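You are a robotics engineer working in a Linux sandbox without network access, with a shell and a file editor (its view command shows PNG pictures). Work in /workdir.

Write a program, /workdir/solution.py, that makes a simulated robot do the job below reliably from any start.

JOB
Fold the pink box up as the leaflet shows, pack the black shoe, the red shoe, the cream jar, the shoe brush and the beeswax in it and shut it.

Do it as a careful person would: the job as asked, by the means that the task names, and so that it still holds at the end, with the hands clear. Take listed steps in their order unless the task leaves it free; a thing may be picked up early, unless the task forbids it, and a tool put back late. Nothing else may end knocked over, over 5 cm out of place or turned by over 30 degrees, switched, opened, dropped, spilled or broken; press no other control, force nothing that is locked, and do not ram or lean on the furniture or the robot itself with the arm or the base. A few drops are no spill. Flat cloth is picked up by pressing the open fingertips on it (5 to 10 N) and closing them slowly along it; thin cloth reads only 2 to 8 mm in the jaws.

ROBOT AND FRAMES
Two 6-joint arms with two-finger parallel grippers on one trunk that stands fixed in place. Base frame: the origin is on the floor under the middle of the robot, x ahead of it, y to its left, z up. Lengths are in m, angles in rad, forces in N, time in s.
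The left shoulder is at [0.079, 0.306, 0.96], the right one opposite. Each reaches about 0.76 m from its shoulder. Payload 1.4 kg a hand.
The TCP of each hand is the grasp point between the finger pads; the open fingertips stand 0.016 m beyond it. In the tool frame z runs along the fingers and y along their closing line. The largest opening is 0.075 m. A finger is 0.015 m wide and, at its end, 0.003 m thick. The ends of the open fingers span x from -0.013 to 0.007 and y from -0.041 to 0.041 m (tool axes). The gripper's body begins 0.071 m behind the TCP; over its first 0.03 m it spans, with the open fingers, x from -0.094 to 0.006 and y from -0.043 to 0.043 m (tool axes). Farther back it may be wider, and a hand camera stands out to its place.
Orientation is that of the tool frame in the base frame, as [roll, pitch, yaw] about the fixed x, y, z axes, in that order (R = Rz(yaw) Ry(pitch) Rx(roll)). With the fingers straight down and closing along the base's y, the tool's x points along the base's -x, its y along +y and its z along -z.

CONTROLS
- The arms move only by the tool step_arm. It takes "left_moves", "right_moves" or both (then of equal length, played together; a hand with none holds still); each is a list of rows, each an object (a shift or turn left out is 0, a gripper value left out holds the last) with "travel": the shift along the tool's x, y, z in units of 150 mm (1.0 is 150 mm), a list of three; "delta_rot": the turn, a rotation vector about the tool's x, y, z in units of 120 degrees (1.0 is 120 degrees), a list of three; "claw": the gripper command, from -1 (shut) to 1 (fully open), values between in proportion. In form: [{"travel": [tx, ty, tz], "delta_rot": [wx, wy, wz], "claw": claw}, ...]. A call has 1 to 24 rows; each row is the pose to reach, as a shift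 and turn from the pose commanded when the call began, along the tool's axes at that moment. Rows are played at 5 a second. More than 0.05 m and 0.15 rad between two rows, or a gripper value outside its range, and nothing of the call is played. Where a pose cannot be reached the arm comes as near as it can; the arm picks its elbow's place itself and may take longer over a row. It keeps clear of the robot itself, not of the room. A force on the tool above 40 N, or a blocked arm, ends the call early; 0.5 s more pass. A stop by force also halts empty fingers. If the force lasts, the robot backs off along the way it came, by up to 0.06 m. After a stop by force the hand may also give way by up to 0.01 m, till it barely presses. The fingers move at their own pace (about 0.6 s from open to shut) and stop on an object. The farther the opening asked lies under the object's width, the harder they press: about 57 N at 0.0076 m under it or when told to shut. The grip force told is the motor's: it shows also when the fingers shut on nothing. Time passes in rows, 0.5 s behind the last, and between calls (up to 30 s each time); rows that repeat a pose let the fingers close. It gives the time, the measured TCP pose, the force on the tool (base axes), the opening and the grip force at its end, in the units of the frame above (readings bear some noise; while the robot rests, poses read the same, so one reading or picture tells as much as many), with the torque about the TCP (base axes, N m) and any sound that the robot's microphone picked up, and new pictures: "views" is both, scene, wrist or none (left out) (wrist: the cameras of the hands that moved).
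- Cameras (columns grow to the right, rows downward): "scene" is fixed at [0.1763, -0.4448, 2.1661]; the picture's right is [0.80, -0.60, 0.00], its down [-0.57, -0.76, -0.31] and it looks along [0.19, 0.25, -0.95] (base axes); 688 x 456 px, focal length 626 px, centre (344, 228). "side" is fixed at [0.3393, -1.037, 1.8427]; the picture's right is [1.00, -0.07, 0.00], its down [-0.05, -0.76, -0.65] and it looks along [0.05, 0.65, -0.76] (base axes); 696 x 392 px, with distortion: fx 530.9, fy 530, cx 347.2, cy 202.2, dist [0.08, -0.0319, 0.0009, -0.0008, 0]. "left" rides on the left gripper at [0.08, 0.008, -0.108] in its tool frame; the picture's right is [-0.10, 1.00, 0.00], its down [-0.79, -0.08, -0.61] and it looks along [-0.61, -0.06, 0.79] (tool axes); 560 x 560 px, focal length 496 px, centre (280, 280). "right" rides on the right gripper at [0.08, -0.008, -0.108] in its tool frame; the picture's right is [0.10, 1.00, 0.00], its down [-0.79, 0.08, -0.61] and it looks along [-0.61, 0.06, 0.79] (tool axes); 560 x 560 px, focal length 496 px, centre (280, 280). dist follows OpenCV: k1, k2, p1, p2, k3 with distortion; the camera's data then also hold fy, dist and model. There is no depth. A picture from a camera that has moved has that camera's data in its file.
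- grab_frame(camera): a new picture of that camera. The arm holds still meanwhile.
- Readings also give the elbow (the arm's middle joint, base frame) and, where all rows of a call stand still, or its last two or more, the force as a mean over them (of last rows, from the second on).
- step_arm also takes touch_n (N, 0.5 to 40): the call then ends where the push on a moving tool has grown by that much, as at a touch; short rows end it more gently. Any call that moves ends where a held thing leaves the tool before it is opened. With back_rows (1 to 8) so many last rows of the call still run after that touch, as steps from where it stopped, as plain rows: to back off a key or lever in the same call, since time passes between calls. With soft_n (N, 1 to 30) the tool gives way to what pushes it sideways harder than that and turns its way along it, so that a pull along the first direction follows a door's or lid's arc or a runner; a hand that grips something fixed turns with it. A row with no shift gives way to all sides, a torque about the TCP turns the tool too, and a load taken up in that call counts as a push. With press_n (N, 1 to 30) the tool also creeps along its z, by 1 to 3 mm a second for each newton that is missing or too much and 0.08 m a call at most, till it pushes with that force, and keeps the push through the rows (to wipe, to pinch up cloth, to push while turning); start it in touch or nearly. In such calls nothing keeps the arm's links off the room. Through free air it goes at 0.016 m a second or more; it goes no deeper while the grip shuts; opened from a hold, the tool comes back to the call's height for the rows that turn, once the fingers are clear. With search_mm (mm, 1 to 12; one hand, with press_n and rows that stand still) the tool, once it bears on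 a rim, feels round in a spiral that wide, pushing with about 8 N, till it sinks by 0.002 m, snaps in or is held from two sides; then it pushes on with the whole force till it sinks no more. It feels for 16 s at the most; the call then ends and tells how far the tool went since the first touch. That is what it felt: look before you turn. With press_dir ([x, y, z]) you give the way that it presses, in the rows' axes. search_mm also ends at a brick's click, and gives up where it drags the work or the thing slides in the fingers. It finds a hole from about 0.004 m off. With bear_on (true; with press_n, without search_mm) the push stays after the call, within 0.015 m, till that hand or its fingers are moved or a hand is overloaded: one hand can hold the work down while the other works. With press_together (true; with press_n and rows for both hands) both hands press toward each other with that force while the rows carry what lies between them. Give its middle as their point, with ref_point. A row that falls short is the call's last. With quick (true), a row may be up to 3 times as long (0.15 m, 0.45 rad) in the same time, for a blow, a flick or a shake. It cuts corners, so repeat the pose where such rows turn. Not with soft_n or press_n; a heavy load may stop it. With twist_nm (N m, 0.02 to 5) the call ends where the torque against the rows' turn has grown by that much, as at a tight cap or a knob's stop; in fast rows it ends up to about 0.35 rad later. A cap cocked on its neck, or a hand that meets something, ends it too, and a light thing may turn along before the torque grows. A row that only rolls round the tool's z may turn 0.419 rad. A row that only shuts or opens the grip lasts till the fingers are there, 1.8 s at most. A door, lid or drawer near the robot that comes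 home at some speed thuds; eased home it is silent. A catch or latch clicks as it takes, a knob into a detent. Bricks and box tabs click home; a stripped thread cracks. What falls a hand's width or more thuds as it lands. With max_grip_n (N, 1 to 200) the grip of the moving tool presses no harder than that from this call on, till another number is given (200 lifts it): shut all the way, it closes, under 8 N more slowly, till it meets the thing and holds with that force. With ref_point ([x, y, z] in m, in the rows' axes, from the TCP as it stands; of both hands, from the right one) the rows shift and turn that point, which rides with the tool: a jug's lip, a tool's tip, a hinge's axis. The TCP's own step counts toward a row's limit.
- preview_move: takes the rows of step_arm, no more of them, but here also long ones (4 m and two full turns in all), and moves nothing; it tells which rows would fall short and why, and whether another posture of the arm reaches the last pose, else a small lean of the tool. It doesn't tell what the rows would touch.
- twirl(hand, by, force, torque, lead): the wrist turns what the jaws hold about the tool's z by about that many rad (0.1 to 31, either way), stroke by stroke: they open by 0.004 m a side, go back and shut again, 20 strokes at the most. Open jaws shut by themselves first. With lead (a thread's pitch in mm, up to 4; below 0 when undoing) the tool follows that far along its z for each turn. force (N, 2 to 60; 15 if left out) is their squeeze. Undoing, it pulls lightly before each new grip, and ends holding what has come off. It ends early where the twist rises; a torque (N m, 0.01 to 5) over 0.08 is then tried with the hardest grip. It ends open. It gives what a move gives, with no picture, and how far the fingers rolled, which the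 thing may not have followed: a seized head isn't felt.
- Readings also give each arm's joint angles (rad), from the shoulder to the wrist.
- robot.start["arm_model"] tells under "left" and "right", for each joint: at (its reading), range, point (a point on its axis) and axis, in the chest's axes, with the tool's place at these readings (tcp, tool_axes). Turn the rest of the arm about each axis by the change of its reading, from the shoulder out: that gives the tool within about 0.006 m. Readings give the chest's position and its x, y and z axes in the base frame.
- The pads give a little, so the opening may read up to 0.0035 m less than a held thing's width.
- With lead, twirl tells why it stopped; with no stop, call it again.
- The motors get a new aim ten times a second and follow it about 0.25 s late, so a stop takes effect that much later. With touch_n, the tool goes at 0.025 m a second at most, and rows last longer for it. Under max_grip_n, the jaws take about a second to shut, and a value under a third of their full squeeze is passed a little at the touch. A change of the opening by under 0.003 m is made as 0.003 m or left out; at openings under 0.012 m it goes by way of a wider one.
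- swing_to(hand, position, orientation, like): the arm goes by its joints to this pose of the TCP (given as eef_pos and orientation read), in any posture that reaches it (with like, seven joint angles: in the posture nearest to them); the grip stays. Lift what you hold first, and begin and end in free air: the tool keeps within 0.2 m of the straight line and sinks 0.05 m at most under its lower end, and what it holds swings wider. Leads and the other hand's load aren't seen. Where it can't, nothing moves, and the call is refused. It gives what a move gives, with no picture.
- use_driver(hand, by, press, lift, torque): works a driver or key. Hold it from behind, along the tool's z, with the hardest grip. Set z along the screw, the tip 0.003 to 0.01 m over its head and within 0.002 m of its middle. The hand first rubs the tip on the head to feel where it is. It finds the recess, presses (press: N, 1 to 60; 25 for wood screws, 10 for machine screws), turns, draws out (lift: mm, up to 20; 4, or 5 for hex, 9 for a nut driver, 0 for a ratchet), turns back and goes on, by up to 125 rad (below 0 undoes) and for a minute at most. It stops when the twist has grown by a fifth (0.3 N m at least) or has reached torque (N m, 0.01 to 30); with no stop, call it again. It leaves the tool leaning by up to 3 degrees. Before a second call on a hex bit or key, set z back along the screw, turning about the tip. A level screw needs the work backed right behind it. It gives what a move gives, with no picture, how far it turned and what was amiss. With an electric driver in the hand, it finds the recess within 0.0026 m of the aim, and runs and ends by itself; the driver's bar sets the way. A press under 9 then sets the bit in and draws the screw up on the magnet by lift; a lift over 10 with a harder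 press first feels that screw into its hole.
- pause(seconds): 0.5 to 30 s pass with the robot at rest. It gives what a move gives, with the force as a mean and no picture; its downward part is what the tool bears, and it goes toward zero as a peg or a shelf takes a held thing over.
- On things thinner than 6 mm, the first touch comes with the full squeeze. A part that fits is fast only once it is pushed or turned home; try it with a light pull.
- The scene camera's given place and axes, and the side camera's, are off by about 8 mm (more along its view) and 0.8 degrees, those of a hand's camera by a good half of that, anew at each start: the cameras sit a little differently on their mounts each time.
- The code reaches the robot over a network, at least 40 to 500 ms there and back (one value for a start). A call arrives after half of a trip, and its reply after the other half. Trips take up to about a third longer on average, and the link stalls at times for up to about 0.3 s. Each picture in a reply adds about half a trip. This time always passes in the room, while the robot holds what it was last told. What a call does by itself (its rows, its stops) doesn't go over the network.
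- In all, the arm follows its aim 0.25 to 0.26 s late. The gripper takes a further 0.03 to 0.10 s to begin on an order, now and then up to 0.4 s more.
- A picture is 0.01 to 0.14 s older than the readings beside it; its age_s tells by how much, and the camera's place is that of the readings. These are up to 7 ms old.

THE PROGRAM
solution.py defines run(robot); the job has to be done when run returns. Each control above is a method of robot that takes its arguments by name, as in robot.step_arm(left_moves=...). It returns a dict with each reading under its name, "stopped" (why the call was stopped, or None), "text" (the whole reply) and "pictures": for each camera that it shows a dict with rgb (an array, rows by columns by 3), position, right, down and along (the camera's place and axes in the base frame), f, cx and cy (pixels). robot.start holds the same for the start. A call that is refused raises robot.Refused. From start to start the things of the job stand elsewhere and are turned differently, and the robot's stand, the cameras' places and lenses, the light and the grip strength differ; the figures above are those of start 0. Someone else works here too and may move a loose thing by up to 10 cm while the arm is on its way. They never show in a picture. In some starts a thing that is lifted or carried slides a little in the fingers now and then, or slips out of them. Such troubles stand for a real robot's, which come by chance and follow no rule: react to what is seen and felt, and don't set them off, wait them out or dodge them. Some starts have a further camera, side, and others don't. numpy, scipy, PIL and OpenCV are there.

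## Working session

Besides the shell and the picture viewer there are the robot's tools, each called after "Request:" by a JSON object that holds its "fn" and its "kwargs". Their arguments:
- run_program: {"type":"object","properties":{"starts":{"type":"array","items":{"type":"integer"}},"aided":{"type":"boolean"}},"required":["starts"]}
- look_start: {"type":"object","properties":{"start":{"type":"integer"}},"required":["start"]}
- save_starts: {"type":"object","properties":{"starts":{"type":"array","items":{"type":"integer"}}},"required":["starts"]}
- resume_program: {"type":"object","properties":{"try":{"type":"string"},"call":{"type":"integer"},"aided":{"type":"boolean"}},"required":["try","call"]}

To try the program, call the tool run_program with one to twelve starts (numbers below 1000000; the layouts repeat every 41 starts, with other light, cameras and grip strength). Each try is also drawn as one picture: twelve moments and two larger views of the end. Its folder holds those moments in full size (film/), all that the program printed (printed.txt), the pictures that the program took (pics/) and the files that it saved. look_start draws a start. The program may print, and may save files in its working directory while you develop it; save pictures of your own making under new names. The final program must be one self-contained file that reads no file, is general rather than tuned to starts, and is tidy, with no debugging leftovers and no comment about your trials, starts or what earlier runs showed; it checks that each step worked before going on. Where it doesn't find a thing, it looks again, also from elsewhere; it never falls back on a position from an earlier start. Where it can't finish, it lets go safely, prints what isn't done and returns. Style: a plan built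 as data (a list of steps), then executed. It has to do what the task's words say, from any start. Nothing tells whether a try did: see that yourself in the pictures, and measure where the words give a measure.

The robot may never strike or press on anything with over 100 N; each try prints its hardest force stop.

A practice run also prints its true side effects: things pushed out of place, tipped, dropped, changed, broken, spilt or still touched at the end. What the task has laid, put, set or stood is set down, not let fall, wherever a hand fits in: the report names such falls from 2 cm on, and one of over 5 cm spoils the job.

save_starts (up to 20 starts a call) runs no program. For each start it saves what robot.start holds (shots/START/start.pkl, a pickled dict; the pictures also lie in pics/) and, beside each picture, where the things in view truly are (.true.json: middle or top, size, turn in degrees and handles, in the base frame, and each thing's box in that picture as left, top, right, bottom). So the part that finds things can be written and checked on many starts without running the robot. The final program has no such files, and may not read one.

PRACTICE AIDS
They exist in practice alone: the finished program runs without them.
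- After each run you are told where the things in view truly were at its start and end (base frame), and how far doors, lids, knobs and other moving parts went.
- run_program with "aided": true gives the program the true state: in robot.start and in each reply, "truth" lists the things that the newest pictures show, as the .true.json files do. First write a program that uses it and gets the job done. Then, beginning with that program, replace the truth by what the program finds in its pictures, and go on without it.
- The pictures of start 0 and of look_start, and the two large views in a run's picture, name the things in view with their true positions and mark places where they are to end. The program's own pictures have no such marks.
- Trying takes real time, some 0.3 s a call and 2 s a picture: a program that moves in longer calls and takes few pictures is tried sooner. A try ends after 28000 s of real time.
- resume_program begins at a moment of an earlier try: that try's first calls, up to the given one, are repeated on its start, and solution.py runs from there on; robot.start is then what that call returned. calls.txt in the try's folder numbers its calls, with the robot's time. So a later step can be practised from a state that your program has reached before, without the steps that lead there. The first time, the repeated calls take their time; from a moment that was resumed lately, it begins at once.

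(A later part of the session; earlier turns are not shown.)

```bash
cd /workdir && cat src/i_move.py src/j_shut.py
```

```text
# ---------------------------------------------------------------- moving the box

def glide(stops):
    """The box's poses, at most 20 mm and 5 degrees apart, on the straight ways between places."""
    stops = np.array(stops)
    legs = [np.linspace(a, b, int(max(length((b - a)[:2]) / 20, abs(b - a)[2] / 5)) + 2)[1:] for a, b in zip(stops, stops[1:])]
    return box_at(*np.concatenate([stops[:1], *legs]).T)


def box_room(cell, boxes):
    """The room that the box has at some poses: to the fixtures, to the robot, and before it tips off the table."""
    points = apply(boxes, surface(cell.world.angles(), lowest=0)[::2])
    rooms = [cKDTree(cell.fixtures).query(points, distance_upper_bound=40)[0] - 5, distance_to(BEAM, points),
             length(points[..., :2]) - COLUMN, cell.inside_table(apply(boxes, [(0, 0, 0), (0, 55, 0)])) - 30]
    return np.min([room.min(-1) for room in rooms], 0)


class Routes:
    """The ways on which the box has room to go from where it is: straight, or by a spot on which it is turned."""

    def __init__(self, cell):
        self.cell, self.start, self.spans = cell, place_of(cell.world.box()), {}
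        self.least = min(10, box_room(cell, cell.world.box()) - 2)

    def clear(self, boxes):
        return box_room(self.cell, boxes) >= self.least

    def span(self, spot):
        """The least and the greatest turn that the box can make on a spot."""
        if spot not in self.spans:
            self.spans[spot] = 1, -1
            if self.clear(glide([self.start, (*spot, self.start[2])])).all():
                clear = self.clear(box_at(*spot, self.start[2] + np.arange(0, 361, 6)))
                self.spans[spot] = 6 - 6 * np.cumprod(clear[::-1]).sum(), 6 * np.cumprod(clear).sum() - 6
        return self.spans[spot]

    def to(self, goal):
        """The box's poses on the shortest way to a goal, if there is one."""
        start, goal, options = self.start, place_of(goal), []
        turn = wrap(goal[2] - start[2])
        for turn in (turn, turn - np.copysign(360, turn)):
            options += [(turn, None)] + [(turn, spot) for spot in itertools.product(range(250, 501, 25), range(-240, 241, 40))]

        def stops(turn, spot):
            return np.array([start] + ([(*spot, start[2]), (*spot, start[2] + turn)] if spot else []) + [(*goal[:2], start[2] + turn)])

        for turn, spot in sorted(options, key=lambda option: length(np.diff(stops(*option), axis=0) * (1, 1, 4)).sum()):
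            if spot is None or self.span(spot)[0] <= turn <= self.span(spot)[1]:
                if self.clear(glide(stops(turn, spot)[-2:])).all():
                    return glide(stops(turn, spot))


class Press:
    """Shut fingertips that press on a spot of the flat blank and take it along."""

    FORCE, DRAG = 9.0, 0.4
    SPOTS = [(panel.format(end), (sign * x, y)) for sign, end in zip((-1, 1), ENDS) for panel, x, y in (
        ("inner wall", 100, -140), ("front wall", 105, -91), ("{} front ear", 142, -94), ("{} back ear", 142, 88),
        ("back wall", 105, 88), ("{} wing", 133, 175), ("lid", 95, 130), ("lid", 95, 215), ("lid flap", 85, 252))]

    def __init__(self, arm, spot, lean):
        self.arm, self.spot, self.lean = arm, np.array([*spot, CARD]), lean

    def at(self, box, height=0.0, way=None):
        """Over the spot, or pressing on it and dragging it some way."""
        point, end = apply(box, self.spot) + (0, 0, height), np.array([-FINGER_END * np.sign(self.lean), 0, TIP])
        force = (0, 0, 0) if way is None else self.FORCE * (self.DRAG * unit(way) - (0, 0, 1))
        return Pose(shift(*point) @ upright(self.arm.hand, point, self.lean) @ shift(*-end), 0.0, force, end)

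    def along(self, boxes):
        return [self.at(box, 0, way) for box, way in zip(boxes, np.gradient(apply(boxes, self.spot), axis=0))]


def best_slide(cell, boxes):
    """The two presses that can take the blank farthest through a row of poses, and how many poses that is."""
    angles, options = cell.world.angles(), {}
    flat = [spot for panel, spot in Press.SPOTS if apply(unfold(np.eye(4), angles)[panel], (*spot, 0))[2] < 1.5]
    for hand, arm in cell.arms.items():
        presses = [Press(arm, spot, lean) for spot in flat for lean in (0, 15, 30)]
        poses = stack([stack([press.at(boxes[0], 60), *press.along(boxes)]) for press in presses])
        room, filled = sweep(arm, poses, cell.fixtures)
        room[:, 1:] = np.minimum(room[:, 1:], hand_clearance(inverse(boxes) @ poses.tool[:, 1:], poses.gap[:, 1:], surface(angles)))
        options[hand] = list(zip(presses, np.minimum.accumulate(room, 1), filled))
    pairs = []
    for (this, this_room, these), (that, that_room, those) in itertools.product(*options.values()):
        span, room = length(this.spot - that.spot), np.minimum(this_room, that_room)
        if span > 150 and room[2] > 5:
            cost = max(300 - span, 0) / 15 + (this.lean + that.lean) / 10
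            pairs.append(((room > 5).sum() - 1, min(room[room > 5][-1], 12) - cost, [this, that], these, those))
    best = (1, 0, None)
    for count, score, presses, these, those in sorted(pairs, key=lambda pair: pair[:2], reverse=True):
        if count > best[0]:
            clear = np.minimum.accumulate(between(these, those)) > 12
            best = max(best, (min(count, clear.sum() - 1), score, presses), key=lambda option: option[:2])
    return best[0], best[2]


def slide(cell, presses, boxes):
    def move(poses, **options):
        cell.move({press.arm: poses(press) for press in presses}, **options)

    park(cell)
    for press in presses:
        travel(press.arm, press.at(boxes[0], 60))
    check_box(cell, HANDS)
    move(lambda press: [press.at(boxes[0], 8)], step=20)
    move(lambda press: [press.at(boxes[0]), press.at(boxes[0], 0, np.zeros(3)), press.along(boxes)[0]], step=6)
    move(lambda press: press.along(boxes)[1:], step=11)
    cell.world.set_box(boxes[-1], 8, 3)
    move(lambda press: [press.at(boxes[-1], 0, np.zeros(3)), press.at(boxes[-1]), Pose(raised(press.arm, press.at(boxes[-1]).tool, 60))], step=12)


def best_pinch(cell, boxes, ways):
    best = (1, -np.inf, None)
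    for arm in cell.arms.values():
        rooms = dict(zip(ways.ways, ways.room))
        for count, box in enumerate(boxes, 1):
            rooms = {way: min(room, rooms[way]) for way, room, _ in ways.open_to(arm, box, cell.fixtures) if way in rooms and room > 5}
            if not rooms:
                break
            way = max(rooms, key=lambda way: rooms[way] - way.cost)
            best = max(best, (count, rooms[way] - way.cost, way.given(arm, boxes[0])), key=lambda option: option[:2])
    return best[0], best[2]


def best_carry(cell, boxes):
    """How far through a row of poses a pinch can take the box, and that pinch. The latched front wall is the best handle."""
    angles = cell.world.angles()
    sides = [f"{end} side" for end in ENDS if angles[f"{end} side"] > 75]
    if angles["inner wall"] > 80:
        count, pinch = best_pinch(cell, boxes, Ways(front_pinches(-95, -50, 0, 50, 95), np.r_[surface(angles, sides + FRONT), cell.contents()]))
        if count >= min(len(boxes), 3):
            return count, pinch
    walls = [crease_frame(angles, name) @ ry(4) @ shift(y=y, z=30 if cell.packed else 23) @ rz(90) for name in sides for y in (-35, 0, 35)]
    return best_pinch(cell, boxes, Ways(pinches(Pinch, walls), np.r_[surface(angles, sides), cell.contents()]))


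def carry(cell, pinch, boxes):
    with in_place(cell, pinch) as arm:
        take_hold(pinch)
        start = inverse(cell.world.box())
        arm.move(*[pinch.at(0, 1).moved(box @ start) for box in boxes[1:]], step=14, turn=5)
        arm.settle(1.5)
        pinch.frame = boxes[-1]
        cell.world.set_box(boxes[-1], 6, 2)
        let_go(pinch)


def bring_box(cell, goal):
    """Take the box to a goal leg by leg: by a wall if one stands, else by pressing on it."""
    for _ in range(8):
        if (apart(cell.world.box(), goal) < (10, 4)).all():
            return
        boxes = Routes(cell).to(goal)
        expect(boxes is not None, "the box has no way to where it should go")
        walled = any(cell.world.angle(f"{end} side") > 75 for end in ENDS)
        count, means = (best_carry if walled else best_slide)(cell, boxes)
        expect(count > 1, "the hands cannot move the box on")
        print("== leg", place_of(boxes[0]), place_of(boxes[count - 1]), count, "of", len(boxes), means.arm.hand if walled else [(p.spot[:2], p.lean) for p in means])  #D
        start, leg = inverse(boxes[0]), boxes[:count]
        poses = [means.at(0).moved(box @ start) for box in leg] if walled else [pose for press in means for pose in press.along(leg)]
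        if not make_room(cell, Space(cell, boxes, poses)):
            (carry if walled else slide)(cell, means, leg)
        survey(cell)
    raise Stuck("the box does not get to where it should go")


# ---------------------------------------------------------------- shutting the lid

class Sweep(Way):
    """The fingers' slanted edges raise the lid and hook over its rim; then their tips press it down."""

    WALL, LID, TORQUE, GAP, HARDEST = 41.1, 128.1, 240.0, 50.0, 18.0
    RAMP, HOOK = np.array([-24.0, 0, -8]), np.array([-45.0, 0, -31])

    def __init__(self, angles, phase):
        self.frame, self.rest, self.phase = crease_frame(angles, "back wall"), angles["back wall"] + angles["lid"], phase
        self.reach, self.misfelt = 54.0, 1.5

    def at(self, spot, x, z, lean, force):
        return Pose(self.frame @ shift(x, 0, z) @ ry(lean) @ rz(180) @ DOWN @ shift(*-spot), self.GAP,
                    self.frame[:3, :3] @ (force[0], 0, force[1]), spot)

    def behind(self, angle):
        """The lid and the back wall rise as one."""
        radius, spot = self.WALL + self.LID + 1, self.RAMP + (self.HOOK - self.RAMP) * np.clip((angle - 72) / 24, 0, 1)
        need = self.TORQUE / radius * np.clip((angle - self.rest) / 25, 0, 1)
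        return self.at(spot, radius * cos(angle), radius * sin(angle), np.clip(95 - angle, 0, 45), (-need * sin(angle), need * cos(angle)))

    def hooked(self, slope):
        """Pushing down the lid keeps the box from sliding."""
        need, along = self.TORQUE / self.LID, np.interp(slope, (50, 75), (2, 5))
        force = along * cos(slope) - need * sin(slope), -along * sin(slope) - need * cos(slope)
        return self.at(self.HOOK, -(self.LID + 1) * cos(slope), self.WALL + (self.LID + 1) * sin(slope), np.interp(slope, (38, 56), (-12, 0)), force)

    def on_lid(self, slope, lean=45, back=-0.3, down=4.5):
        slope += self.misfelt * min(slope / 8, 1)
        off = CARD / 2 + FINGER_END * abs(sin(lean - slope))
        x, z = off * sin(slope) - self.reach * cos(slope), self.WALL + self.reach * sin(slope) + off * cos(slope)
        return self.at(np.array([0, 0, TIP]), x, z, lean, (back, -down))

    def feel_lid(self, lean=45):
        """The lid's slope, and how far along it the fingertips stand. They sink in a little as they press."""
        x, _, z = apply(inverse(self.frame) @ self.arm.tool(), (0, 0, TIP)) - (0, 0, self.WALL)
        off = CARD / 2 + FINGER_END * abs(sin(lean - bearing(-x, z))) - 0.1 * length(self.arm.push())
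        return bearing(-x, z) - bearing(np.hypot(x, z), off) - self.misfelt, np.hypot(x, z)

    def outline(self):
        start = self.behind(self.rest - 10).moved(shift(*12 * self.frame[:3, 0]))
        return [[Pose(shift(z=60) @ start.tool, self.GAP), start, self.behind(70), self.behind(98), self.hooked(78)],
                [self.hooked(56), self.hooked(36), self.on_lid(30, -12), self.on_lid(27, 15), self.on_lid(0, 0, 0, 13)],
                [self.on_lid(25), self.on_lid(7, 45, -4.5, 12)]][self.phase]


class Shoehorn(Finger):
    """The back of a finger folds the lid's flap in by its edge, and guides that down behind the front wall."""

    STAGES = ((24, 2, 62, 0.5), (24, -5, 58, 2.6), (23, -11, 54, 3.5), (21, -16, 51, 3.9))      # the lid's slope, x, z, push
    DESCENT = ((17, -16, 43, 3.9), (13, -15, 38, 3.7), (9, -14, 38, 3.2))
    BACK, higher = 2.7, 0.0

    def tip(self, x, z, push=0.0):
        return self.at(x + self.BACK, z, 20, 60.0, (-push, 0), inner=True)

    def holds_flap(self):
        """Whether the finger is behind the front wall with the flap against it."""
        return -25 < self.place()[0] < -7.5 and self.push()[0] < -1.8

    def outline(self):
        return [self.tip(32, 95), self.tip(22, 57), self.tip(*self.STAGES[-1][1:]), self.tip(*self.DESCENT[1][1:])]


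def shut_ways(angles, _):
    walls, frame = surface(angles, family("back wall") + FRONT), crease_frame(angles, "front wall")
    horns = [Shoehorn(frame, sense, pitch) for sense in (1, -1) for pitch in (-30, -20, -10, 0, 10, 20)]
    helps = (Ways(front_pinches(-100, -70, 70, 100), surface({**angles, "back wall": 90, "lid": 12}, FRONT)), None,
             Ways(horns, surface({**angles, "back wall": 90, "lid": 77}, FRONT + ["lid", "lid flap"])))
    return [(Ways([Sweep(angles, phase)], walls), help) for phase, help in enumerate(helps)]


def lower_lid(cell, sweep, pinch):
    """Bring the lid up and over till its flap hangs just above the front wall."""
    arm, (top, start) = sweep.arm, sweep.outline()[:2]
    arm.move(top, top, top.toward(start, 0.5))
    arm.settle(1.5)
    arm.move(start, step=12)
    arm.move(*[sweep.behind(angle) for angle in np.linspace(sweep.rest - 6, 98, 18)], sweep.hooked(80), step=10)
    show("hooked", sweep)
    expect(arm.push()[2] < -1.8 and length(sweep.miss()) < 25, "the fingers did not hook over the lid's rim")
    cell.world.set_angle("back wall", 90, 1)
    cell.world.set_angle("lid", 12, 3)
    let_go(pinch)
    park(cell, pinch.arm.hand)
    arm.move(*[sweep.hooked(slope) for slope in (74, 68, 62, 56, 52, 48, 44, 40, 36)], step=6)
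    show(36, sweep)
    arm.move(*[sweep.on_lid(*stage) for stage in ((33, -12), (32, -12), (31, 0), (30, 15), (29, 30), (28, 45))], step=6)
    show(29, sweep)
    cell.world.set_angle("lid", 62, 3)


def move_both(cell, sweep, horn, slope, x, z, push):
    """Send the lid to a slope and the other hand to a place. The hand on the lid keeps the box from sliding."""
    down = sweep.press + 0.7 * push
    cell.move({sweep.arm: [sweep.on_lid(slope, 45, -0.3 - max(0.75 * push, 0.38 * down - 1), down)],
               horn.arm: [horn.tip(x, z, push)]}, step=4, turn=3)
    show(("A", slope, "%.1f %.1f" % (sweep.feel_lid()[0] - slope, down)), sweep); show("   B", horn)  #D


def lead_lid(cell, sweep, horn, slope, x, z, push, within=2.0):
    """The same, with the force that the lid turns out to take. While the other hand pushes, that is not eased."""
    for _ in range(5):
        move_both(cell, sweep, horn, slope, x, z, push)
        off, at_most = sweep.feel_lid()[0] - slope, sweep.press == sweep.HARDEST
        off = max(off, 0) if push else off
        sweep.press = np.clip(sweep.press + np.clip(0.45 * off, -3, 3), -2, sweep.HARDEST)
        if abs(off) < within or at_most:
            return


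def feel_front(horn):
    """How far the front wall stands out from where it is thought to be."""
    horn.arm.move(horn.tip(28, 57), horn.tip(28, 32, 0.1), step=12)
    horn.arm.settle()
    for x in range(20, -11, -3):
        horn.arm.move(horn.tip(x, 32, 0.1), step=4)
        show(("front", x), horn)
        if horn.push()[0] < -1.2:
            break
    return horn.place()[0] - horn.BACK - CARD / 2


def see_lid(cell, sweep, horn):
    """Let both hands follow the box, which may have slid, and learn by how much the lid's slope is misfelt."""
    world, before, view = cell.world, cell.world.box(), cell.look(horn.arm.hand)
    world.set_angle("lid", 180 - world.angle("back wall") - sweep.feel_lid()[0], 3)
    world.doubt_box(2, 0.7)
    trial = copy.deepcopy(world)
    seen = trial.see_box(view) > 0.7
    if not seen:
        trial = copy.deepcopy(world)
        trial.set_angle("back wall", 87, 2)
        trial.set_angle("lid", world.angle("lid") + 5, 6)
        trial.set_box(trial.box(trial.search_box(view, 32, 6, grain=4)), 6, 2)
        seen = trial.see_box(view, wider=(30, 20)) > 0.6
    if seen:
        world.state, world.covariance = trial.state, trial.covariance
    else:
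        world.set_box(before @ shift(y=-feel_front(horn)), 3, 1)
    for way in (sweep, horn):
        way.follow(before, world.box())
    if seen:
        slope = 180 - world.angle("back wall") - world.angle("lid")
        sweep.misfelt = np.clip(sweep.misfelt + sweep.feel_lid()[0] - slope, -1, 5)


def take_flap_down(cell, sweep, horn):
    """Tells whether the flap's edge has gone below the rim. Where it sticks high on the finger, that is slipped up under it."""
    for slips in range(3):
        if slips:
            move_both(cell, sweep, horn, 13, -16, horn.place()[1] + 15, 3.7)
        for stage in horn.DESCENT:
            if not horn.holds_flap():
                return sweep.feel_lid()[0] < 12
            lead_lid(cell, sweep, horn, *stage, within=3.5)
        if sweep.feel_lid()[0] < 14.5:
            break
    return sweep.feel_lid()[0] < 16.5


def steer_flap_in(cell, sweep, horn):
    """One hand presses the lid down while the other holds its flap in. Tells whether that has gone inside."""
    stages = np.add(horn.STAGES, (0, 0, horn.higher, 0))
    sweep.reach, sweep.press = sweep.feel_lid()[1], 3.5
    lead_lid(cell, sweep, horn, 24, 22, stages[0, 2], 0, within=1.5)
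    horn.arm.settle()
    for stage in stages:
        lead_lid(cell, sweep, horn, *stage)
    folded = horn.place()[0] < -9.5         # too near its crease, the flap does not give
    horn.higher += 4 if folded else -6
    if folded and take_flap_down(cell, sweep, horn):
        x, z = horn.place()
        horn.arm.move(horn.tip(x - horn.BACK, z, 1.5), horn.tip(x + 2, max(z, 52)), horn.tip(32, 75), step=5)
        show(("out", True), sweep)
        return True
    sweep.press = 3.5
    for stage in stages[::-1]:
        move_both(cell, sweep, horn, *stage)
    horn.arm.move(horn.tip(32, 75), step=5)
    show(("out", False), sweep)
    return False


def press_home(sweep):
    """Press the lid right down. Tells whether it has got there, which it does not with its flap outside."""
    sweep.arm.move(sweep.on_lid(4, 20, 0, 12), sweep.on_lid(0, 0, 0, 13), sweep.on_lid(0, 0, 0, 13), step=4)
    show("home", sweep)
    if sweep.miss()[2] > 0:
        return False
    sweep.arm.cell.call("pause", seconds=5)
    sweep.arm.move(sweep.on_lid(0, 0, 0, 0.1), sweep.on_lid(16, 0, 0, 0.1), step=3)
    show("eased", sweep)
    return True


def tuck_flap(cell, sweep, horn):
    """The lid would spring open if it were let go, so it stays under the fingers till its flap is in and holds it."""
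    for _ in range(5):
        with contextlib.suppress(Stuck, cell.robot.Refused):
            travel(horn.arm, horn.outline()[0])
            see_lid(cell, sweep, horn)
            print("  lid felt", sweep.feel_lid(), "mis %.1f" % sweep.misfelt, believed(cell.world), truebox())  #D
            if steer_flap_in(cell, sweep, horn):
                park(cell, horn.arm.hand)
                if press_home(sweep):
                    break
        sweep.arm.astray = horn.arm.astray = 0.0
        sweep.arm.move(sweep.on_lid(26, 45, -2, 3), step=4)
    sweep.arm.move(Pose(shift(z=50) @ sweep.arm.goal.tool), step=8)


def shut_lid(cell, _, sweep, pinch, *later):
    world, before, horn = cell.world, cell.world.box(), later[-1]
    take_places(cell, sweep, pinch)
    horn.follow(before, world.box())
    try:
        lower_lid(cell, sweep, pinch)
        tuck_flap(cell, sweep, horn)
        for crease, angle in (("back wall", 88), ("lid", 93), ("lid flap", 86)):
            world.set_angle(crease, angle, 1.5)
        park(cell)
        view = cell.look("scene")
        find_box(world, view)
        print("  lid covers %.2f" % world.card_share(view, "lid"))  #D
        expect(world.card_share(view, "lid") > 0.95, "the lid has come open again")
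    except (Stuck, cell.robot.Refused):
        world.set_angle("back wall", 50, 12)
        world.set_angle("lid", 0.6 * world.angle("lid"), 20)
        raise
```

```bash
cd /workdir && grep -h "stopped in row" runs/1[01]?_start*/log.txt | grep '!!' | sed -E 's/^ *!! [0-9]+ //; s/row [0-9]+/row N/' | cut -c1-150 | sort | uniq -c | sort -rn | head -20; grep -l "force on the tool passed" runs/1[01]?_start*/log.txt | while read f; do echo $f; grep -B2 "!!.*force on the tool passed" $f | cut -c1-150; done 2>/dev/null | head -120
```

```text
    130 stopped in row N (right hand): the held thing left the tool; the commanded pose is now the measured one
     74 stopped in row N (left hand): the held thing left the tool; the commanded pose is now the measured one
     11 stopped in row N (left hand): the arm was blocked (hand on something outside); the commanded pose is now the measured one
      5 stopped in row N (right hand): the arm was blocked (hand on something outside); the commanded pose is now the measured one
      3 stopped in row N (left hand): the force on the tool passed its limit at 40 N (the readings are from after the stop); the commanded pose is now the mea
      1 stopped in row N (left hand): the arm was blocked; the commanded pose is now the measured one
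runs/109_start230/log.txt
  66 ('drag', 11) miss [ 4.4 -0.2 10.1] P [ 0.7 -0.6 -1.9] g0.0/42 
  67 ('drag', 7) miss [ 8.1 -0.2 13.8] P [ 0.5 -0.6 -2.2] g0.0/41 
  !! 68 stopped in row 13 (left hand): the force on the tool passed its limit at 40 N (the readings are from after the stop); the commanded pose is no
runs/113_start333/log.txt
  !! 461 stopped in row 2 (left hand): the held thing left the tool; the commanded pose is now the measured one
  463 pinched tip [-1.3  6.3] P [ -0.5  -1.6 -22.9] g8.3/56 FL90 FR90 BL89 BR89 FW90 WT69 IW111
  !! 466 stopped in row 17 (left hand): the force on the tool passed its limit at 40 N (the readings are from after the stop); the commanded pose is n
runs/113_start335/log.txt
  413 ('down', 13) tip [-26.1  20.3] P [ 1.3 -0.5 -9.6] g42.4/1 SL90 FL90 FR90 BL89 FW88 WT98 IW36
  414 ('down', 13) tip [-31.2   1.6] P [ 3.1 -0.1 -5.2] g42.4/2 SL90 SR90 FL89 FR89 BL89 FW88 WT97 IW38
  !! 415 stopped in row 9 (left hand): the force on the tool passed its limit at 40 N (the readings are from after the stop); the commanded pose is no
```

```bash
cd /workdir && grep -h "REFUSED\|robot's body\|would meet" runs/1[01]?_start*/log.txt | sed -E 's/[0-9]+(\.[0-9]+)?/N/g' | cut -c1-220 | sort | uniq -c | sort -rn | head -20; ./sb.sh 113 325 "did not come down" 10 25 | cut -c1-200 | head -90
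```

```text
     61   !! N left hand out of reach, approached as far as the arm can: row N (row N: the arm would meet the other arm; short by N m and N rad)
     39   REFUSED N swing_to it found no way there; nothing moved
     37   !! N right hand out of reach, approached as far as the arm can: row N (row N: the arm would meet the other arm; short by N m and N rad)
     24   !! N left hand out of reach, approached as far as the arm can: row N (row N: the arm would meet the robot's body; short by N m and N rad)
     18   !! N right hand out of reach, approached as far as the arm can: row N (row N: the arm would meet the robot's body; short by N m and N rad)
== aside shoe brush 10 right [ 695. -385. 118.] [ 356. -423. 0.]
== DO shoe brush score 12 at [440.6 -86.6 148.9] Grasp r{}(0, -45, 0) c12 Grasp r{}(0, -45, 0) c8
 look shoe brush 0.82 [-2. -2. 2.] 46
 728 astride miss [ 0.4 2.1 -0.4] P [ 1.1 -0.4 -0.4] g55.6/0 BW29 WL87
 729 gripped miss [ 2.1 1.8 -0.3] P [ 0.3 -0.1 0.2] g28.1/19 BW29 WL87
 look shoe brush 0.22 [-23. -10. -3.9] 16
 738 down miss [13.2 -6.6 12.5] P [ 1.7 -0.4 -5.5] g27.8/18 BW29 WL87 WR88 FLAP67
 look shoe brush 0.43 [-2. 0. 14.9] 15
 744 down miss [1.8 1.5 3.2] P [-0.3 -0.1 -0.4] g27.8/17 BW29 WL87
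 look shoe brush 0.89 [3. 3. 4.] 40
Setback: the shoe brush did not come down to its place
 survey [440.7 -86.5 148.9] SL93 SR94 FR93 BL93 BW27 WL92 WR94 FLAP72 | 438 -87 z741 yaw149 t0 WL87 WR88 FLAP67 missing [] sho[ 6 -1] cre[0 2] red[6 1] bee[ 2 -2] bla[4 2
== aside shoe brush 10 right [ 701. -384. 122.] [ 356. -423. 0.]
== DO shoe brush score 12 at [440.7 -86.5 148.9] Grasp r{}(0, -45, 0) c12 Grasp r{}(0, -45, 0) c8
 look shoe brush 0.82 [-2. -3. 2.] 46
 768 astride miss [0.3 3.6 0.6] P [ 0.7 -0.5 -0.5] g55.6/0 BW29 WL87
 769 gripped miss [ 1.1 3.7 -0.2] P [ 0.3 -0.4 -0.1] g28.1/18 BW29 WL87
 !! 770 stopped in row 5 (right hand): the held thing left the tool; the commanded pose is now the measured one
Setback: a move was stopped (stopped in row 5 (right hand): the held thing left the tool; the commanded pose is now the measured one)
 survey [440.7 -86.2 148.8] SL93 SR94 FR93 BL93 BW27 WL92 WR94 FLAP72 | 438 -87 z741 yaw149 t0 WL87 WR88 FLAP67 missing ['shoe brush'] sho[-32 -18] cre[0 3] red[6 2] bee[
== aside shoe brush 10 right [ 699. -387. 124.] [ 356. -423. 0.]
== station [ 460. -120. 150.] 0.31
== leg [440.7 -86.2 148.8] [ 460. -120. 150.] 3 of 3 right
 check ['right'] True [3. 0.1]
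 786 hold miss [ 0.2 -0.7 -0.1] P [-0.1 -0.2 0.2] g8.7/49 BW30 WR88
 survey [ 460.5 -115.9 150.4] SL93 SR94 FR93 BL93 BW27 WL92 WR94 FLAP73 | 456 -116 z741 yaw150 t0 WL87 WR88 FLAP67 missing ['shoe brush'] sho[-32 -18] cre[2 1] red[7 1] b
== aside shoe brush 10 right [ 699. -387. 124.] [ 356. -423. 0.]
== DO shoe brush score 12 at [ 460.5 -115.9 150.4] Grasp r{}(0, -45, 0) c12 Grasp r{}(0, -45, 0) c8
 look shoe brush 0.26 [22. 25. 8.] 46
Setback: the shoe brush is not where it was
 survey [ 460.4 -115.4 150.4] SL93 SR94 FR93 BL93 BW27 WL92 WR94 FLAP73 | 456 -116 z741 yaw150 t0 WL87 WR88 FLAP67 missing ['shoe brush'] sho[-6 0] cre[2 2] red[7 1] bee[
== aside shoe brush 8 right [ 725. -369. 133.] [ 356. -423. 0.]
== station [480. -90. 150.] 0.32
== leg [ 460.4 -115.4 150.4] [480. -90. 150.] 3 of 3 right
 check ['right'] True [2.9 0. ]
 822 hold miss [ 0.4 -0.5 -0.3] P [-0.2 0.1 0.2] g8.7/50 BW30 WR88
```

```bash
cd /workdir && cat > t_tmp.py <<'EOF'
from ed import *
sub('f_plan.py', '''def off_beam(filled):
    return (distance_to(ROUND_BEAM, filled[..., ::2, :, :]) - np.maximum(RADII, 8)).min((-1, -2))
''', '''def off_trunk(filled):
    """The room between an arm's balls and the beam, and between those of its hand and the arms' feet."""
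    centres = filled[..., ::2, :, :]
    to_feet = distance_to(FOOT_AXIS, abs(centres)) - FOOT_RADIUS
    to_feet[..., BEHIND_HAND] = np.inf
    return (np.minimum(distance_to(ROUND_BEAM, centres), to_feet) - np.maximum(RADII, 8)).min((-1, -2))
''')
sub('f_plan.py', 'off_beam(filled),', 'off_trunk(filled),')
sub('e_start.py', 'off_beam(mine)', 'off_trunk(mine)')
sub('a_geom.py', '''# what the arms keep out of
''', '''# what the arms keep out of
FOOT_AXIS, FOOT_RADIUS = np.array([(60, 300, 870), (60, 300, 980)]), 66.0
''')
sub('h_pack.py', '''    arm.move(place.at(40, 0.0), place.at(10, 0.0), place.at(-2, 0.0), step=10, holding=True)
    show("down", place)
''', '''    for height in (40, 20, 20):         # a thing that hangs askew in the jaws comes level as it is set down
        arm.move(place.at(height, 0.0), place.at(10, 0.0), place.at(-2, 0.0), step=10, holding=True)
        show("down", place)
        if place.miss()[2] < 13:
            break
''')
EOF
python3 t_tmp.py; sed -i 's/off_beam/off_trunk/' t_trav.py; grep -rn off_beam --include=*.py . | grep -v old/ | grep -v runs/ | head; ./mk.sh empty.py; python3 t_trav.py; cat vdev.py | head -20
```

```text
./solution.py:1043:    off_robot = np.minimum(off_beam(mine), between(mine, theirs))[en_route].min(initial=10)
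./solution.py:1367:def off_beam(filled):
./solution.py:1379:    rooms = [room, 2 * (89 - length(frames[6][..., 2, :3, 3] - frames[6][..., 1, :3, 3])), off_beam(filled),
./t_tmp.py:2:sub('f_plan.py', '''def off_beam(filled):
./t_tmp.py:11:sub('f_plan.py', 'off_beam(filled),', 'off_trunk(filled),')
./t_tmp.py:12:sub('e_start.py', 'off_beam(mine)', 'off_trunk(mine)')
from [ 200. -560.  990.] [-62.  15.  -5.  80.   0.  -0.] to [ 278. -280.  907.] [  2. -16.  45.  46.  -3.  32.]
740.0 22 obst 31 [150 150 150 146 144 142 135 129 123 118 113 110 107 105 104 102  97  92  88  83  79  75  71  67  64  61  61  61  61] [  2. -16.  45.  46.  -3.  32.]
840.0 22 obst 31 [150 150 150 146 144 142 135 129 123 118 113 110 107 105 104 102  97  92  88  83  79  75  71  67  64  61  61  61  61] [  2. -16.  45.  46.  -3.  32.]
880.0 22 obst 31 [150 150 150 146 144 142 135 129 123 118 113 110 107 105 104 102  97  92  88  83  79  75  71  67  64  61  61  61  61] [  2. -16.  45.  46.  -3.  32.]
920.0 22 obst 31 [150 150 150 147 144 143 136 131 125 121 117 113 111 109 108 105 100  96  91  86  82  78  74  71  67  64  63  62  61] [  2. -17.  42.  49.  -3.  32.]
960.0 22 obst 31 [150 150 150 148 147 146 141 137 133 130 127 125 124 123 120 116 112 108 104 100  97  93  90  86  83  80  73  67  61] [  2. -18.  34.  59.  -3.  32.]
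1000.0 22 obst 31 [152 154 157 156 156 156 153 150 147 145 144 143 143 139 136 133 129 126 123 120 117 114 111 109 106 103  88  73  61] [  2. -18.  24.  68.  -3.  32.]
1040.0 22 obst 31 [162 173 172 170 167 165 163 160 158 156 154 152 150 148 147 145 143 142 140 139 138 136 133 129 125 122 106  82  61] [  2. -16.  14.  77.  -3.  32.]
import pickle,glob,json,sys,os
os.environ['OMP_NUM_THREADS']='1'
exec('\n'.join(l for f in sorted(glob.glob('/workdir/src/*.py')) for l in open(f).read().split('\n') if not l.endswith('#D')))
np.set_printoptions(precision=1,suppress=True,linewidth=200)
def start_view(n):
    s=pickle.load(open(f'shots/{n}/start.pkl','rb')); v=View('scene',s['pictures']['scene']); v.raw=s['pictures']['scene']['rgb']
    T={t['name']:t for t in json.load(open(f'shots/{n}/pics/000_scene.true.json'))['things']}
    return s,v,T
def saved_view(f):
    d=pickle.load(open(f,'rb')); rgb=d['rgb'] if 'rgb' in d else cv2.imdecode(d['png'],1)
    v=View(d['camera'],dict(f=d['focal'],cx=d['centre'][0],cy=d['centre'][1],right=(1,0,0),down=(0,1,0),along=(0,0,1),position=(0,0,0),rgb=rgb))
    v.mount,v.joints,v.gap,v.raw=d['mount'],d['joints'],d['gap'],rgb
    W=World(); W.state,W.covariance=d['state'].copy(),d['cov'].copy()
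    return v,W,d
def V(run,start,call): return saved_view(f'runs/{run:03d}_start{start}/view_{call:04d}.pkl')
def mont(I,cols,name='v/a.png',size=None):
    I=[np.clip(i,0,255).astype(np.uint8) for i in I]; I=[i if i.ndim==3 else np.dstack([i]*3) for i in I]
    size=size or I[0].shape[1::-1]; I=[cv2.resize(i,size,interpolation=cv2.INTER_AREA) if i.shape[1::-1]!=size else i for i in I]; I+=[I[0]*0]*(-len(I)%cols)
    cv2.imwrite(name,np.vstack([np.hstack(I[k:k+cols]) for k in range(0,len(I),cols)])[...,::-1])
def overlay(v,W,k=1):
```

```bash
cd /workdir && grep -n -A8 "CHECKPOINT 0551" runs/113_start330/log.txt | cut -c1-220; cat > t_tmp2.py <<'EOF'
from ck import *
import vdev
cell=load(113,330,551); st=open_steps(cell)[0]
sc,ways=st.planner(cell)(cell.world.box(),0.0); w=ways[0]
print(st.name, sc, w.arm.hand, w.sense, w.pitch, w.cost, cell.world.state[:3])
EOF
python3 t_tmp2.py; for s in 287 335 324; do grep -n -B3 -A3 "robot's body" runs/113_start$s/log.txt | cut -c1-200 | head -24; done
```

```text
295:CHECKPOINT 0551 call 551 t1046 cpu50
296-== DO lid flap score 16 at [408.6 -87.7 150. ] Grip r{pitch-15, sense-1} FrontPinch l{}
297-  REFUSED 552 swing_to it found no way there; nothing moved
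298-  !! 553 right hand out of reach, approached as far as the arm can: row 22 (row 22: the arm would meet the robot's body; short by 0.012 m and 0.052 rad)
299-Setback: an arm cannot follow its way
300-    see 559 scene 0.90
301-  survey [408.7 -87.7 150.1] SL92 SR94 FL86 FR94 BL90 BR91 FW90 WT80 IW100 BW34 WL94 WR94 | 407 -93 z741 yaw149 t0 WL88 WR87 missing [] cre[7 7] sho[6 7] bee[6 4] bla[-2  7] red[-2  7]
302-CHECKPOINT 0559 call 559 t1060 cpu51
303-== station [ 430. -120.  150.] 0.81
lid flap 12.882020591654141 right -1 -15 3.3333333333333335 [408.6 -87.7 150. ]
20-    see 38 right 0.88
21-    see 41 right 0.98
22-  REFUSED 42 swing_to it found no way there; nothing moved
23:  !! 43 right hand out of reach, approached as far as the arm can: row 22 (row 22: the arm would meet the robot's body; short by 0.005 m and 0.017 rad)
24:  !! 44 right hand out of reach, approached as far as the arm can: row 1 (row 1: the arm would meet the robot's body; short by 0.018 m and 0.052 rad)
25-Setback: an arm cannot follow its way
26-    see 51 scene 0.95
27-  survey [ 496.8 -162.5   -9.1]  | 485 -171 z741 yaw-10 t0  missing [] bla[5 4] red[8 7] cre[13  5] sho[13  7] bee[12  4]
18-  survey [ 488.2 -165.6   12.4]  | 485 -169 z741 yaw12 t0  missing [] bla[1 2] red[3 2] cre[4 1] sho[5 2] bee[5 1]
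19-    see 33 right 0.94
20-  REFUSED 34 swing_to it found no way there; nothing moved
21:  !! 35 right hand out of reach, approached as far as the arm can: row 18 (row 18: the arm would meet the robot's body; short by 0.005 m and 0.035 rad)
22:  !! 36 right hand out of reach, approached as far as the arm can: row 1 (row 1: the arm would meet the robot's body; short by 0.008 m and 0.052 rad)
23-Setback: an arm cannot follow its way
24-    see 42 scene 0.97
25-  survey [ 490.9 -165.4   12.4]  | 485 -169 z741 yaw12 t0  missing [] bla[4 2] red[5 2] cre[7 1] sho[8 2] bee[8 2]
63-== leg [ 328.9 -159.9    7.3] [325.  120.   67.5] 28 of 30 [(array([133., 175.]), 0), (array([105., -91.]), 30)]
64-    see 124 left 0.99
65-  check ('left', 'right') True [2.1 0.2]
66:  !! 129 left hand out of reach, approached as far as the arm can: row 8 (row 8: the arm would meet the robot's body; short by 0.004 m and 0.017 rad)
67:  !! 130 left hand out of reach, approached as far as the arm can: row 15 (row 15: the arm would meet the robot's body; short by 0.004 m and 0.0 rad)
68:  !! 131 left hand out of reach, approached as far as the arm can: row 1 (row 1: the arm would meet the robot's body; short by 0.01 m and 0.0 rad)
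69-Setback: an arm cannot follow its way
70:  !! 134 left hand out of reach, approached as far as the arm can: row 4 (row 4: the arm would meet the robot's body; short by 0.006 m and 0.0 rad)
71:  !! 135 left hand out of reach, approached as far as the arm can: row 1 (row 1: the arm would meet the robot's body; short by 0.013 m and 0.0 rad)
72-    see 145 scene 0.45
73-    see 145 scene 0.94
74-  survey [349.4 100.5  61.9]  | 356 100 z741 yaw62 t0  missing [] cre[-8 -1] sho[-8 -1] bee[-8  0] bla[-7  0] red[-4 -3]
--
504-  survey [429.8 150.1  45.3] SL94 SR94 FL84 FR95 BL89 BR89 FW90 WT80 IW100 BW34 WL94 WR93 | 434 151 z741 yaw46 t0 WL87 WR87 missing [] cre[-8  0] sho[-8 -1] bee[-7  0] bla[-6  0] red[-8 -1]
505-== DO lid flap score 16 at [429.8 150.1  45.3] Grip l{pitch15, sense1} FrontPinch r{}
506-  REFUSED 924 swing_to it found no way there; nothing moved
507:  !! 925 left hand out of reach, approached as far as the arm can: row 23 (row 23: the arm would meet the robot's body; short by 0.009 m and 0.017 rad)
508-    see 931 right 0.99
509-  check ['right', 'left'] True [1.8 0.2]
510-  933 hold miss [0.9 1.2 1.5] P [ 0.2  0.2 -0.5] g8.8/58 SL90 FL90 BL87 FW89 WT88 IW93 BW34
```

```bash
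cd /workdir && cat > t_tmp.py <<'EOF'
from ed import *
sub('c_arm.py', '''            kept = {arm: [arm.goal] * count for arm in self.arms.values()}
''', '')
between('c_arm.py', '''                for arm in kept:
''', '''            short = re.search''', '''                stop = re.search(r"stopped in row (\\d+) \\((\\w+) hand", reply["text"])
                strained = bool(stop) and self.arms[stop[2]] not in rows        # a hand that only holds the box goes on, more lightly
                for arm in self.arms.values():
                    rows.setdefault(arm, [Pose(arm.goal.tool, arm.goal.gap, arm.goal.force * (0.8 if strained else 1), arm.goal.at)] * count)
                    arm.resume()
                expect(strained or stop and "left the tool" in reply["stopped"] and not holding, f"a move was stopped ({reply['stopped']})")
                return self.move({arm: way[first + int(stop[1]) - 1:] for arm, way in rows.items()}, step, turn, holding)
''')
sub('c_arm.py', '''        self.put_aside, self.drawn = set(), []
''', '''        self.put_aside, self.drawn, self.holder = set(), [], None
''')
sub('g_fold.py', '''def take_hold(hold):
''', '''def take_hold(hold):
    hold.arm.cell.holder = hold.arm.hand
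''')
sub('e_start.py', '''            arm.move(Pose(raised(arm, arm.goal.tool, 40)), step=15)''', '''            arm.move(Pose(raised(arm, arm.goal.tool, 40), OPEN), step=15)''')
sub('e_start.py', '''    """Free both hands and park them, as far as that can be done."""
    steps = [functools.partial(back_off, arm) for arm in cell.arms.values()]
''', '''    """Free both hands, last the one that holds the box down, and park them, as far as that can be done."""
    steps = [functools.partial(back_off, cell.arms[hand]) for hand in sorted(HANDS, key=lambda hand: hand == cell.holder)]
''')
EOF
cat ed.py; python3 t_tmp.py; sed -n 168,200p src/c_arm.py; grep -n "\*\*options\|max_grip_n" src/*.py | cut -c1-150
```

```text
def sub(path, old, new, count=1):
    p='/workdir/src/'+path if not path.startswith('/') else path; s=open(p).read()
    assert s.count(old)>=1, (path, old[:60])
    assert count!=1 or s.count(old)==1, ('many', path, old[:60])
    open(p,'w').write(s.replace(old,new))
def between(path, a, b, new):
    p='/workdir/src/'+path; s=open(p).read(); i=s.index(a); j=s.index(b,i+1) if b else len(s)
    open(p,'w').write(s[:i]+new+s[j:])
        return np.concatenate([NOTHING] + [apply(pose, thing_points(name)) for name, pose in self.packed.items()])

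    def loose_points(self, without=None):
        return np.concatenate([NOTHING] + [apply(pose, thing_points(name)) for name, pose in self.things.items() if name != without])

    def obstacles(self, without=None):
        """Points on all that stands on the table."""
        box = apply(self.world.box(), np.r_[surface(self.world.angles()), self.contents()])
        return np.r_[self.fixtures, box, self.loose_points(without)]

    def call(self, name, **arguments):
        reply = getattr(self.robot, name)(**arguments)
        if "left_eef_pos" in reply:
            self.readings = reply
        self.clicks += sum(line.count("click") for line in reply["text"].splitlines() if line.startswith("heard"))
        return reply

    def move(self, ways, step=25.0, turn=6.0, holding=False, **options):
        """Move one arm, or both in step, through poses. A slip from the jaws is a fault only while holding."""
        rows = {arm: [arm.goal] for arm in ways}
        for poses in zip(*ways.values()):
            ends = {arm: Pose(pose.tool, rows[arm][-1].gap if pose.gap is None else pose.gap, pose.force, pose.at)
                    for arm, pose in zip(ways, poses)}
            count = max(arm.row_count(rows[arm][-1], end, step, turn) for arm, end in ends.items())
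            for arm, end in ends.items():
                rows[arm] += [rows[arm][-1].toward(end, (i + 1) / count) for i in range(count)]
        first, count = 1, len(next(iter(rows.values())))
        while first < count:
            reply = self.call("step_arm", **{f"{arm.hand}_moves": arm.encode(way[first:first + 24]) for arm, way in rows.items()}, **options)
            if reply["stopped"]:
                stop = re.search(r"stopped in row (\d+) \((\w+) hand", reply["text"])
                strained = bool(stop) and self.arms[stop[2]] not in rows        # a hand that only holds the box goes on, more lightly
                for arm in self.arms.values():
src/c_arm.py:119:    def move(self, *poses, **options):
src/c_arm.py:120:        self.cell.move({self: poses}, **options)
src/c_arm.py:185:    def move(self, ways, step=25.0, turn=6.0, holding=False, **options):
src/c_arm.py:196:            reply = self.call("step_arm", **{f"{arm.hand}_moves": arm.encode(way[first:first + 24]) for arm, way in rows.items()}, **
src/e_start.py:104:        arm.move(*[Pose(arm.goal.tool, gap)] * 3, max_grip_n=200)
src/g_fold.py:366:                arm.move(*[roll.astride(0, 10)] * 6, *[roll.astride(0, 5, 22)] * 4, step=4, max_grip_n=200)
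src/g_fold.py:370:                arm.move(*[roll.astride(0, 13)] * 8, step=4, max_grip_n=grip)
src/g_fold.py:375:    arm.move(roll.astride(0, 6), step=4, max_grip_n=200)
src/h_pack.py:108:    arm.move(*[pick.at(0, 0.0)] * 7, max_grip_n=20)
src/h_pack.py:136:    arm.move(*[place.at(-1, gap)] * 3, max_grip_n=200)
src/i_move.py:99:    def move(poses, **options):
src/i_move.py:100:        cell.move({press.arm: poses(press) for press in presses}, **options)
```

```bash
cd /workdir && ./mk.sh empty.py && python3 final.py v/final_try.py && (python3 dryrun.py 2 & python3 dryrun.py 7 & python3 dryrun.py 38 & wait) 2>&1 | tail; nproc
```

```text
unused ['_', 'run', 'title']
undefined []
unread attrs []
2816 lines; longest [144, 146, 149, 153, 153] over 140: 10
2 The box is folded, packed and shut. | calls 451 cpu 39 legs 8 aside 2 setbacks 0 long 0 scores 17 20 14 14 22 22 19 16 18 22 13 13 16 18 16 15 13 13 18
38 The box is folded, packed and shut. | calls 478 cpu 44 legs 10 aside 2 setbacks 0 long 0 scores 21 17 14 14 22 20 19 16 13 20 13 13 18 22 13 13 12 12 17 15 18
7 The box is folded, packed and shut. | calls 458 cpu 50 legs 9 aside 5 setbacks 0 long 0 scores 17 20 14 14 22 22 19 16 18 22 13 13 16 18 18 15 12 13 9 18
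2
```

```bash
cd /workdir && cp -r src old/src20 && (nohup ./alldry.sh > v/alldry_out.txt 2>&1 &)
```

```text
(no output)
```

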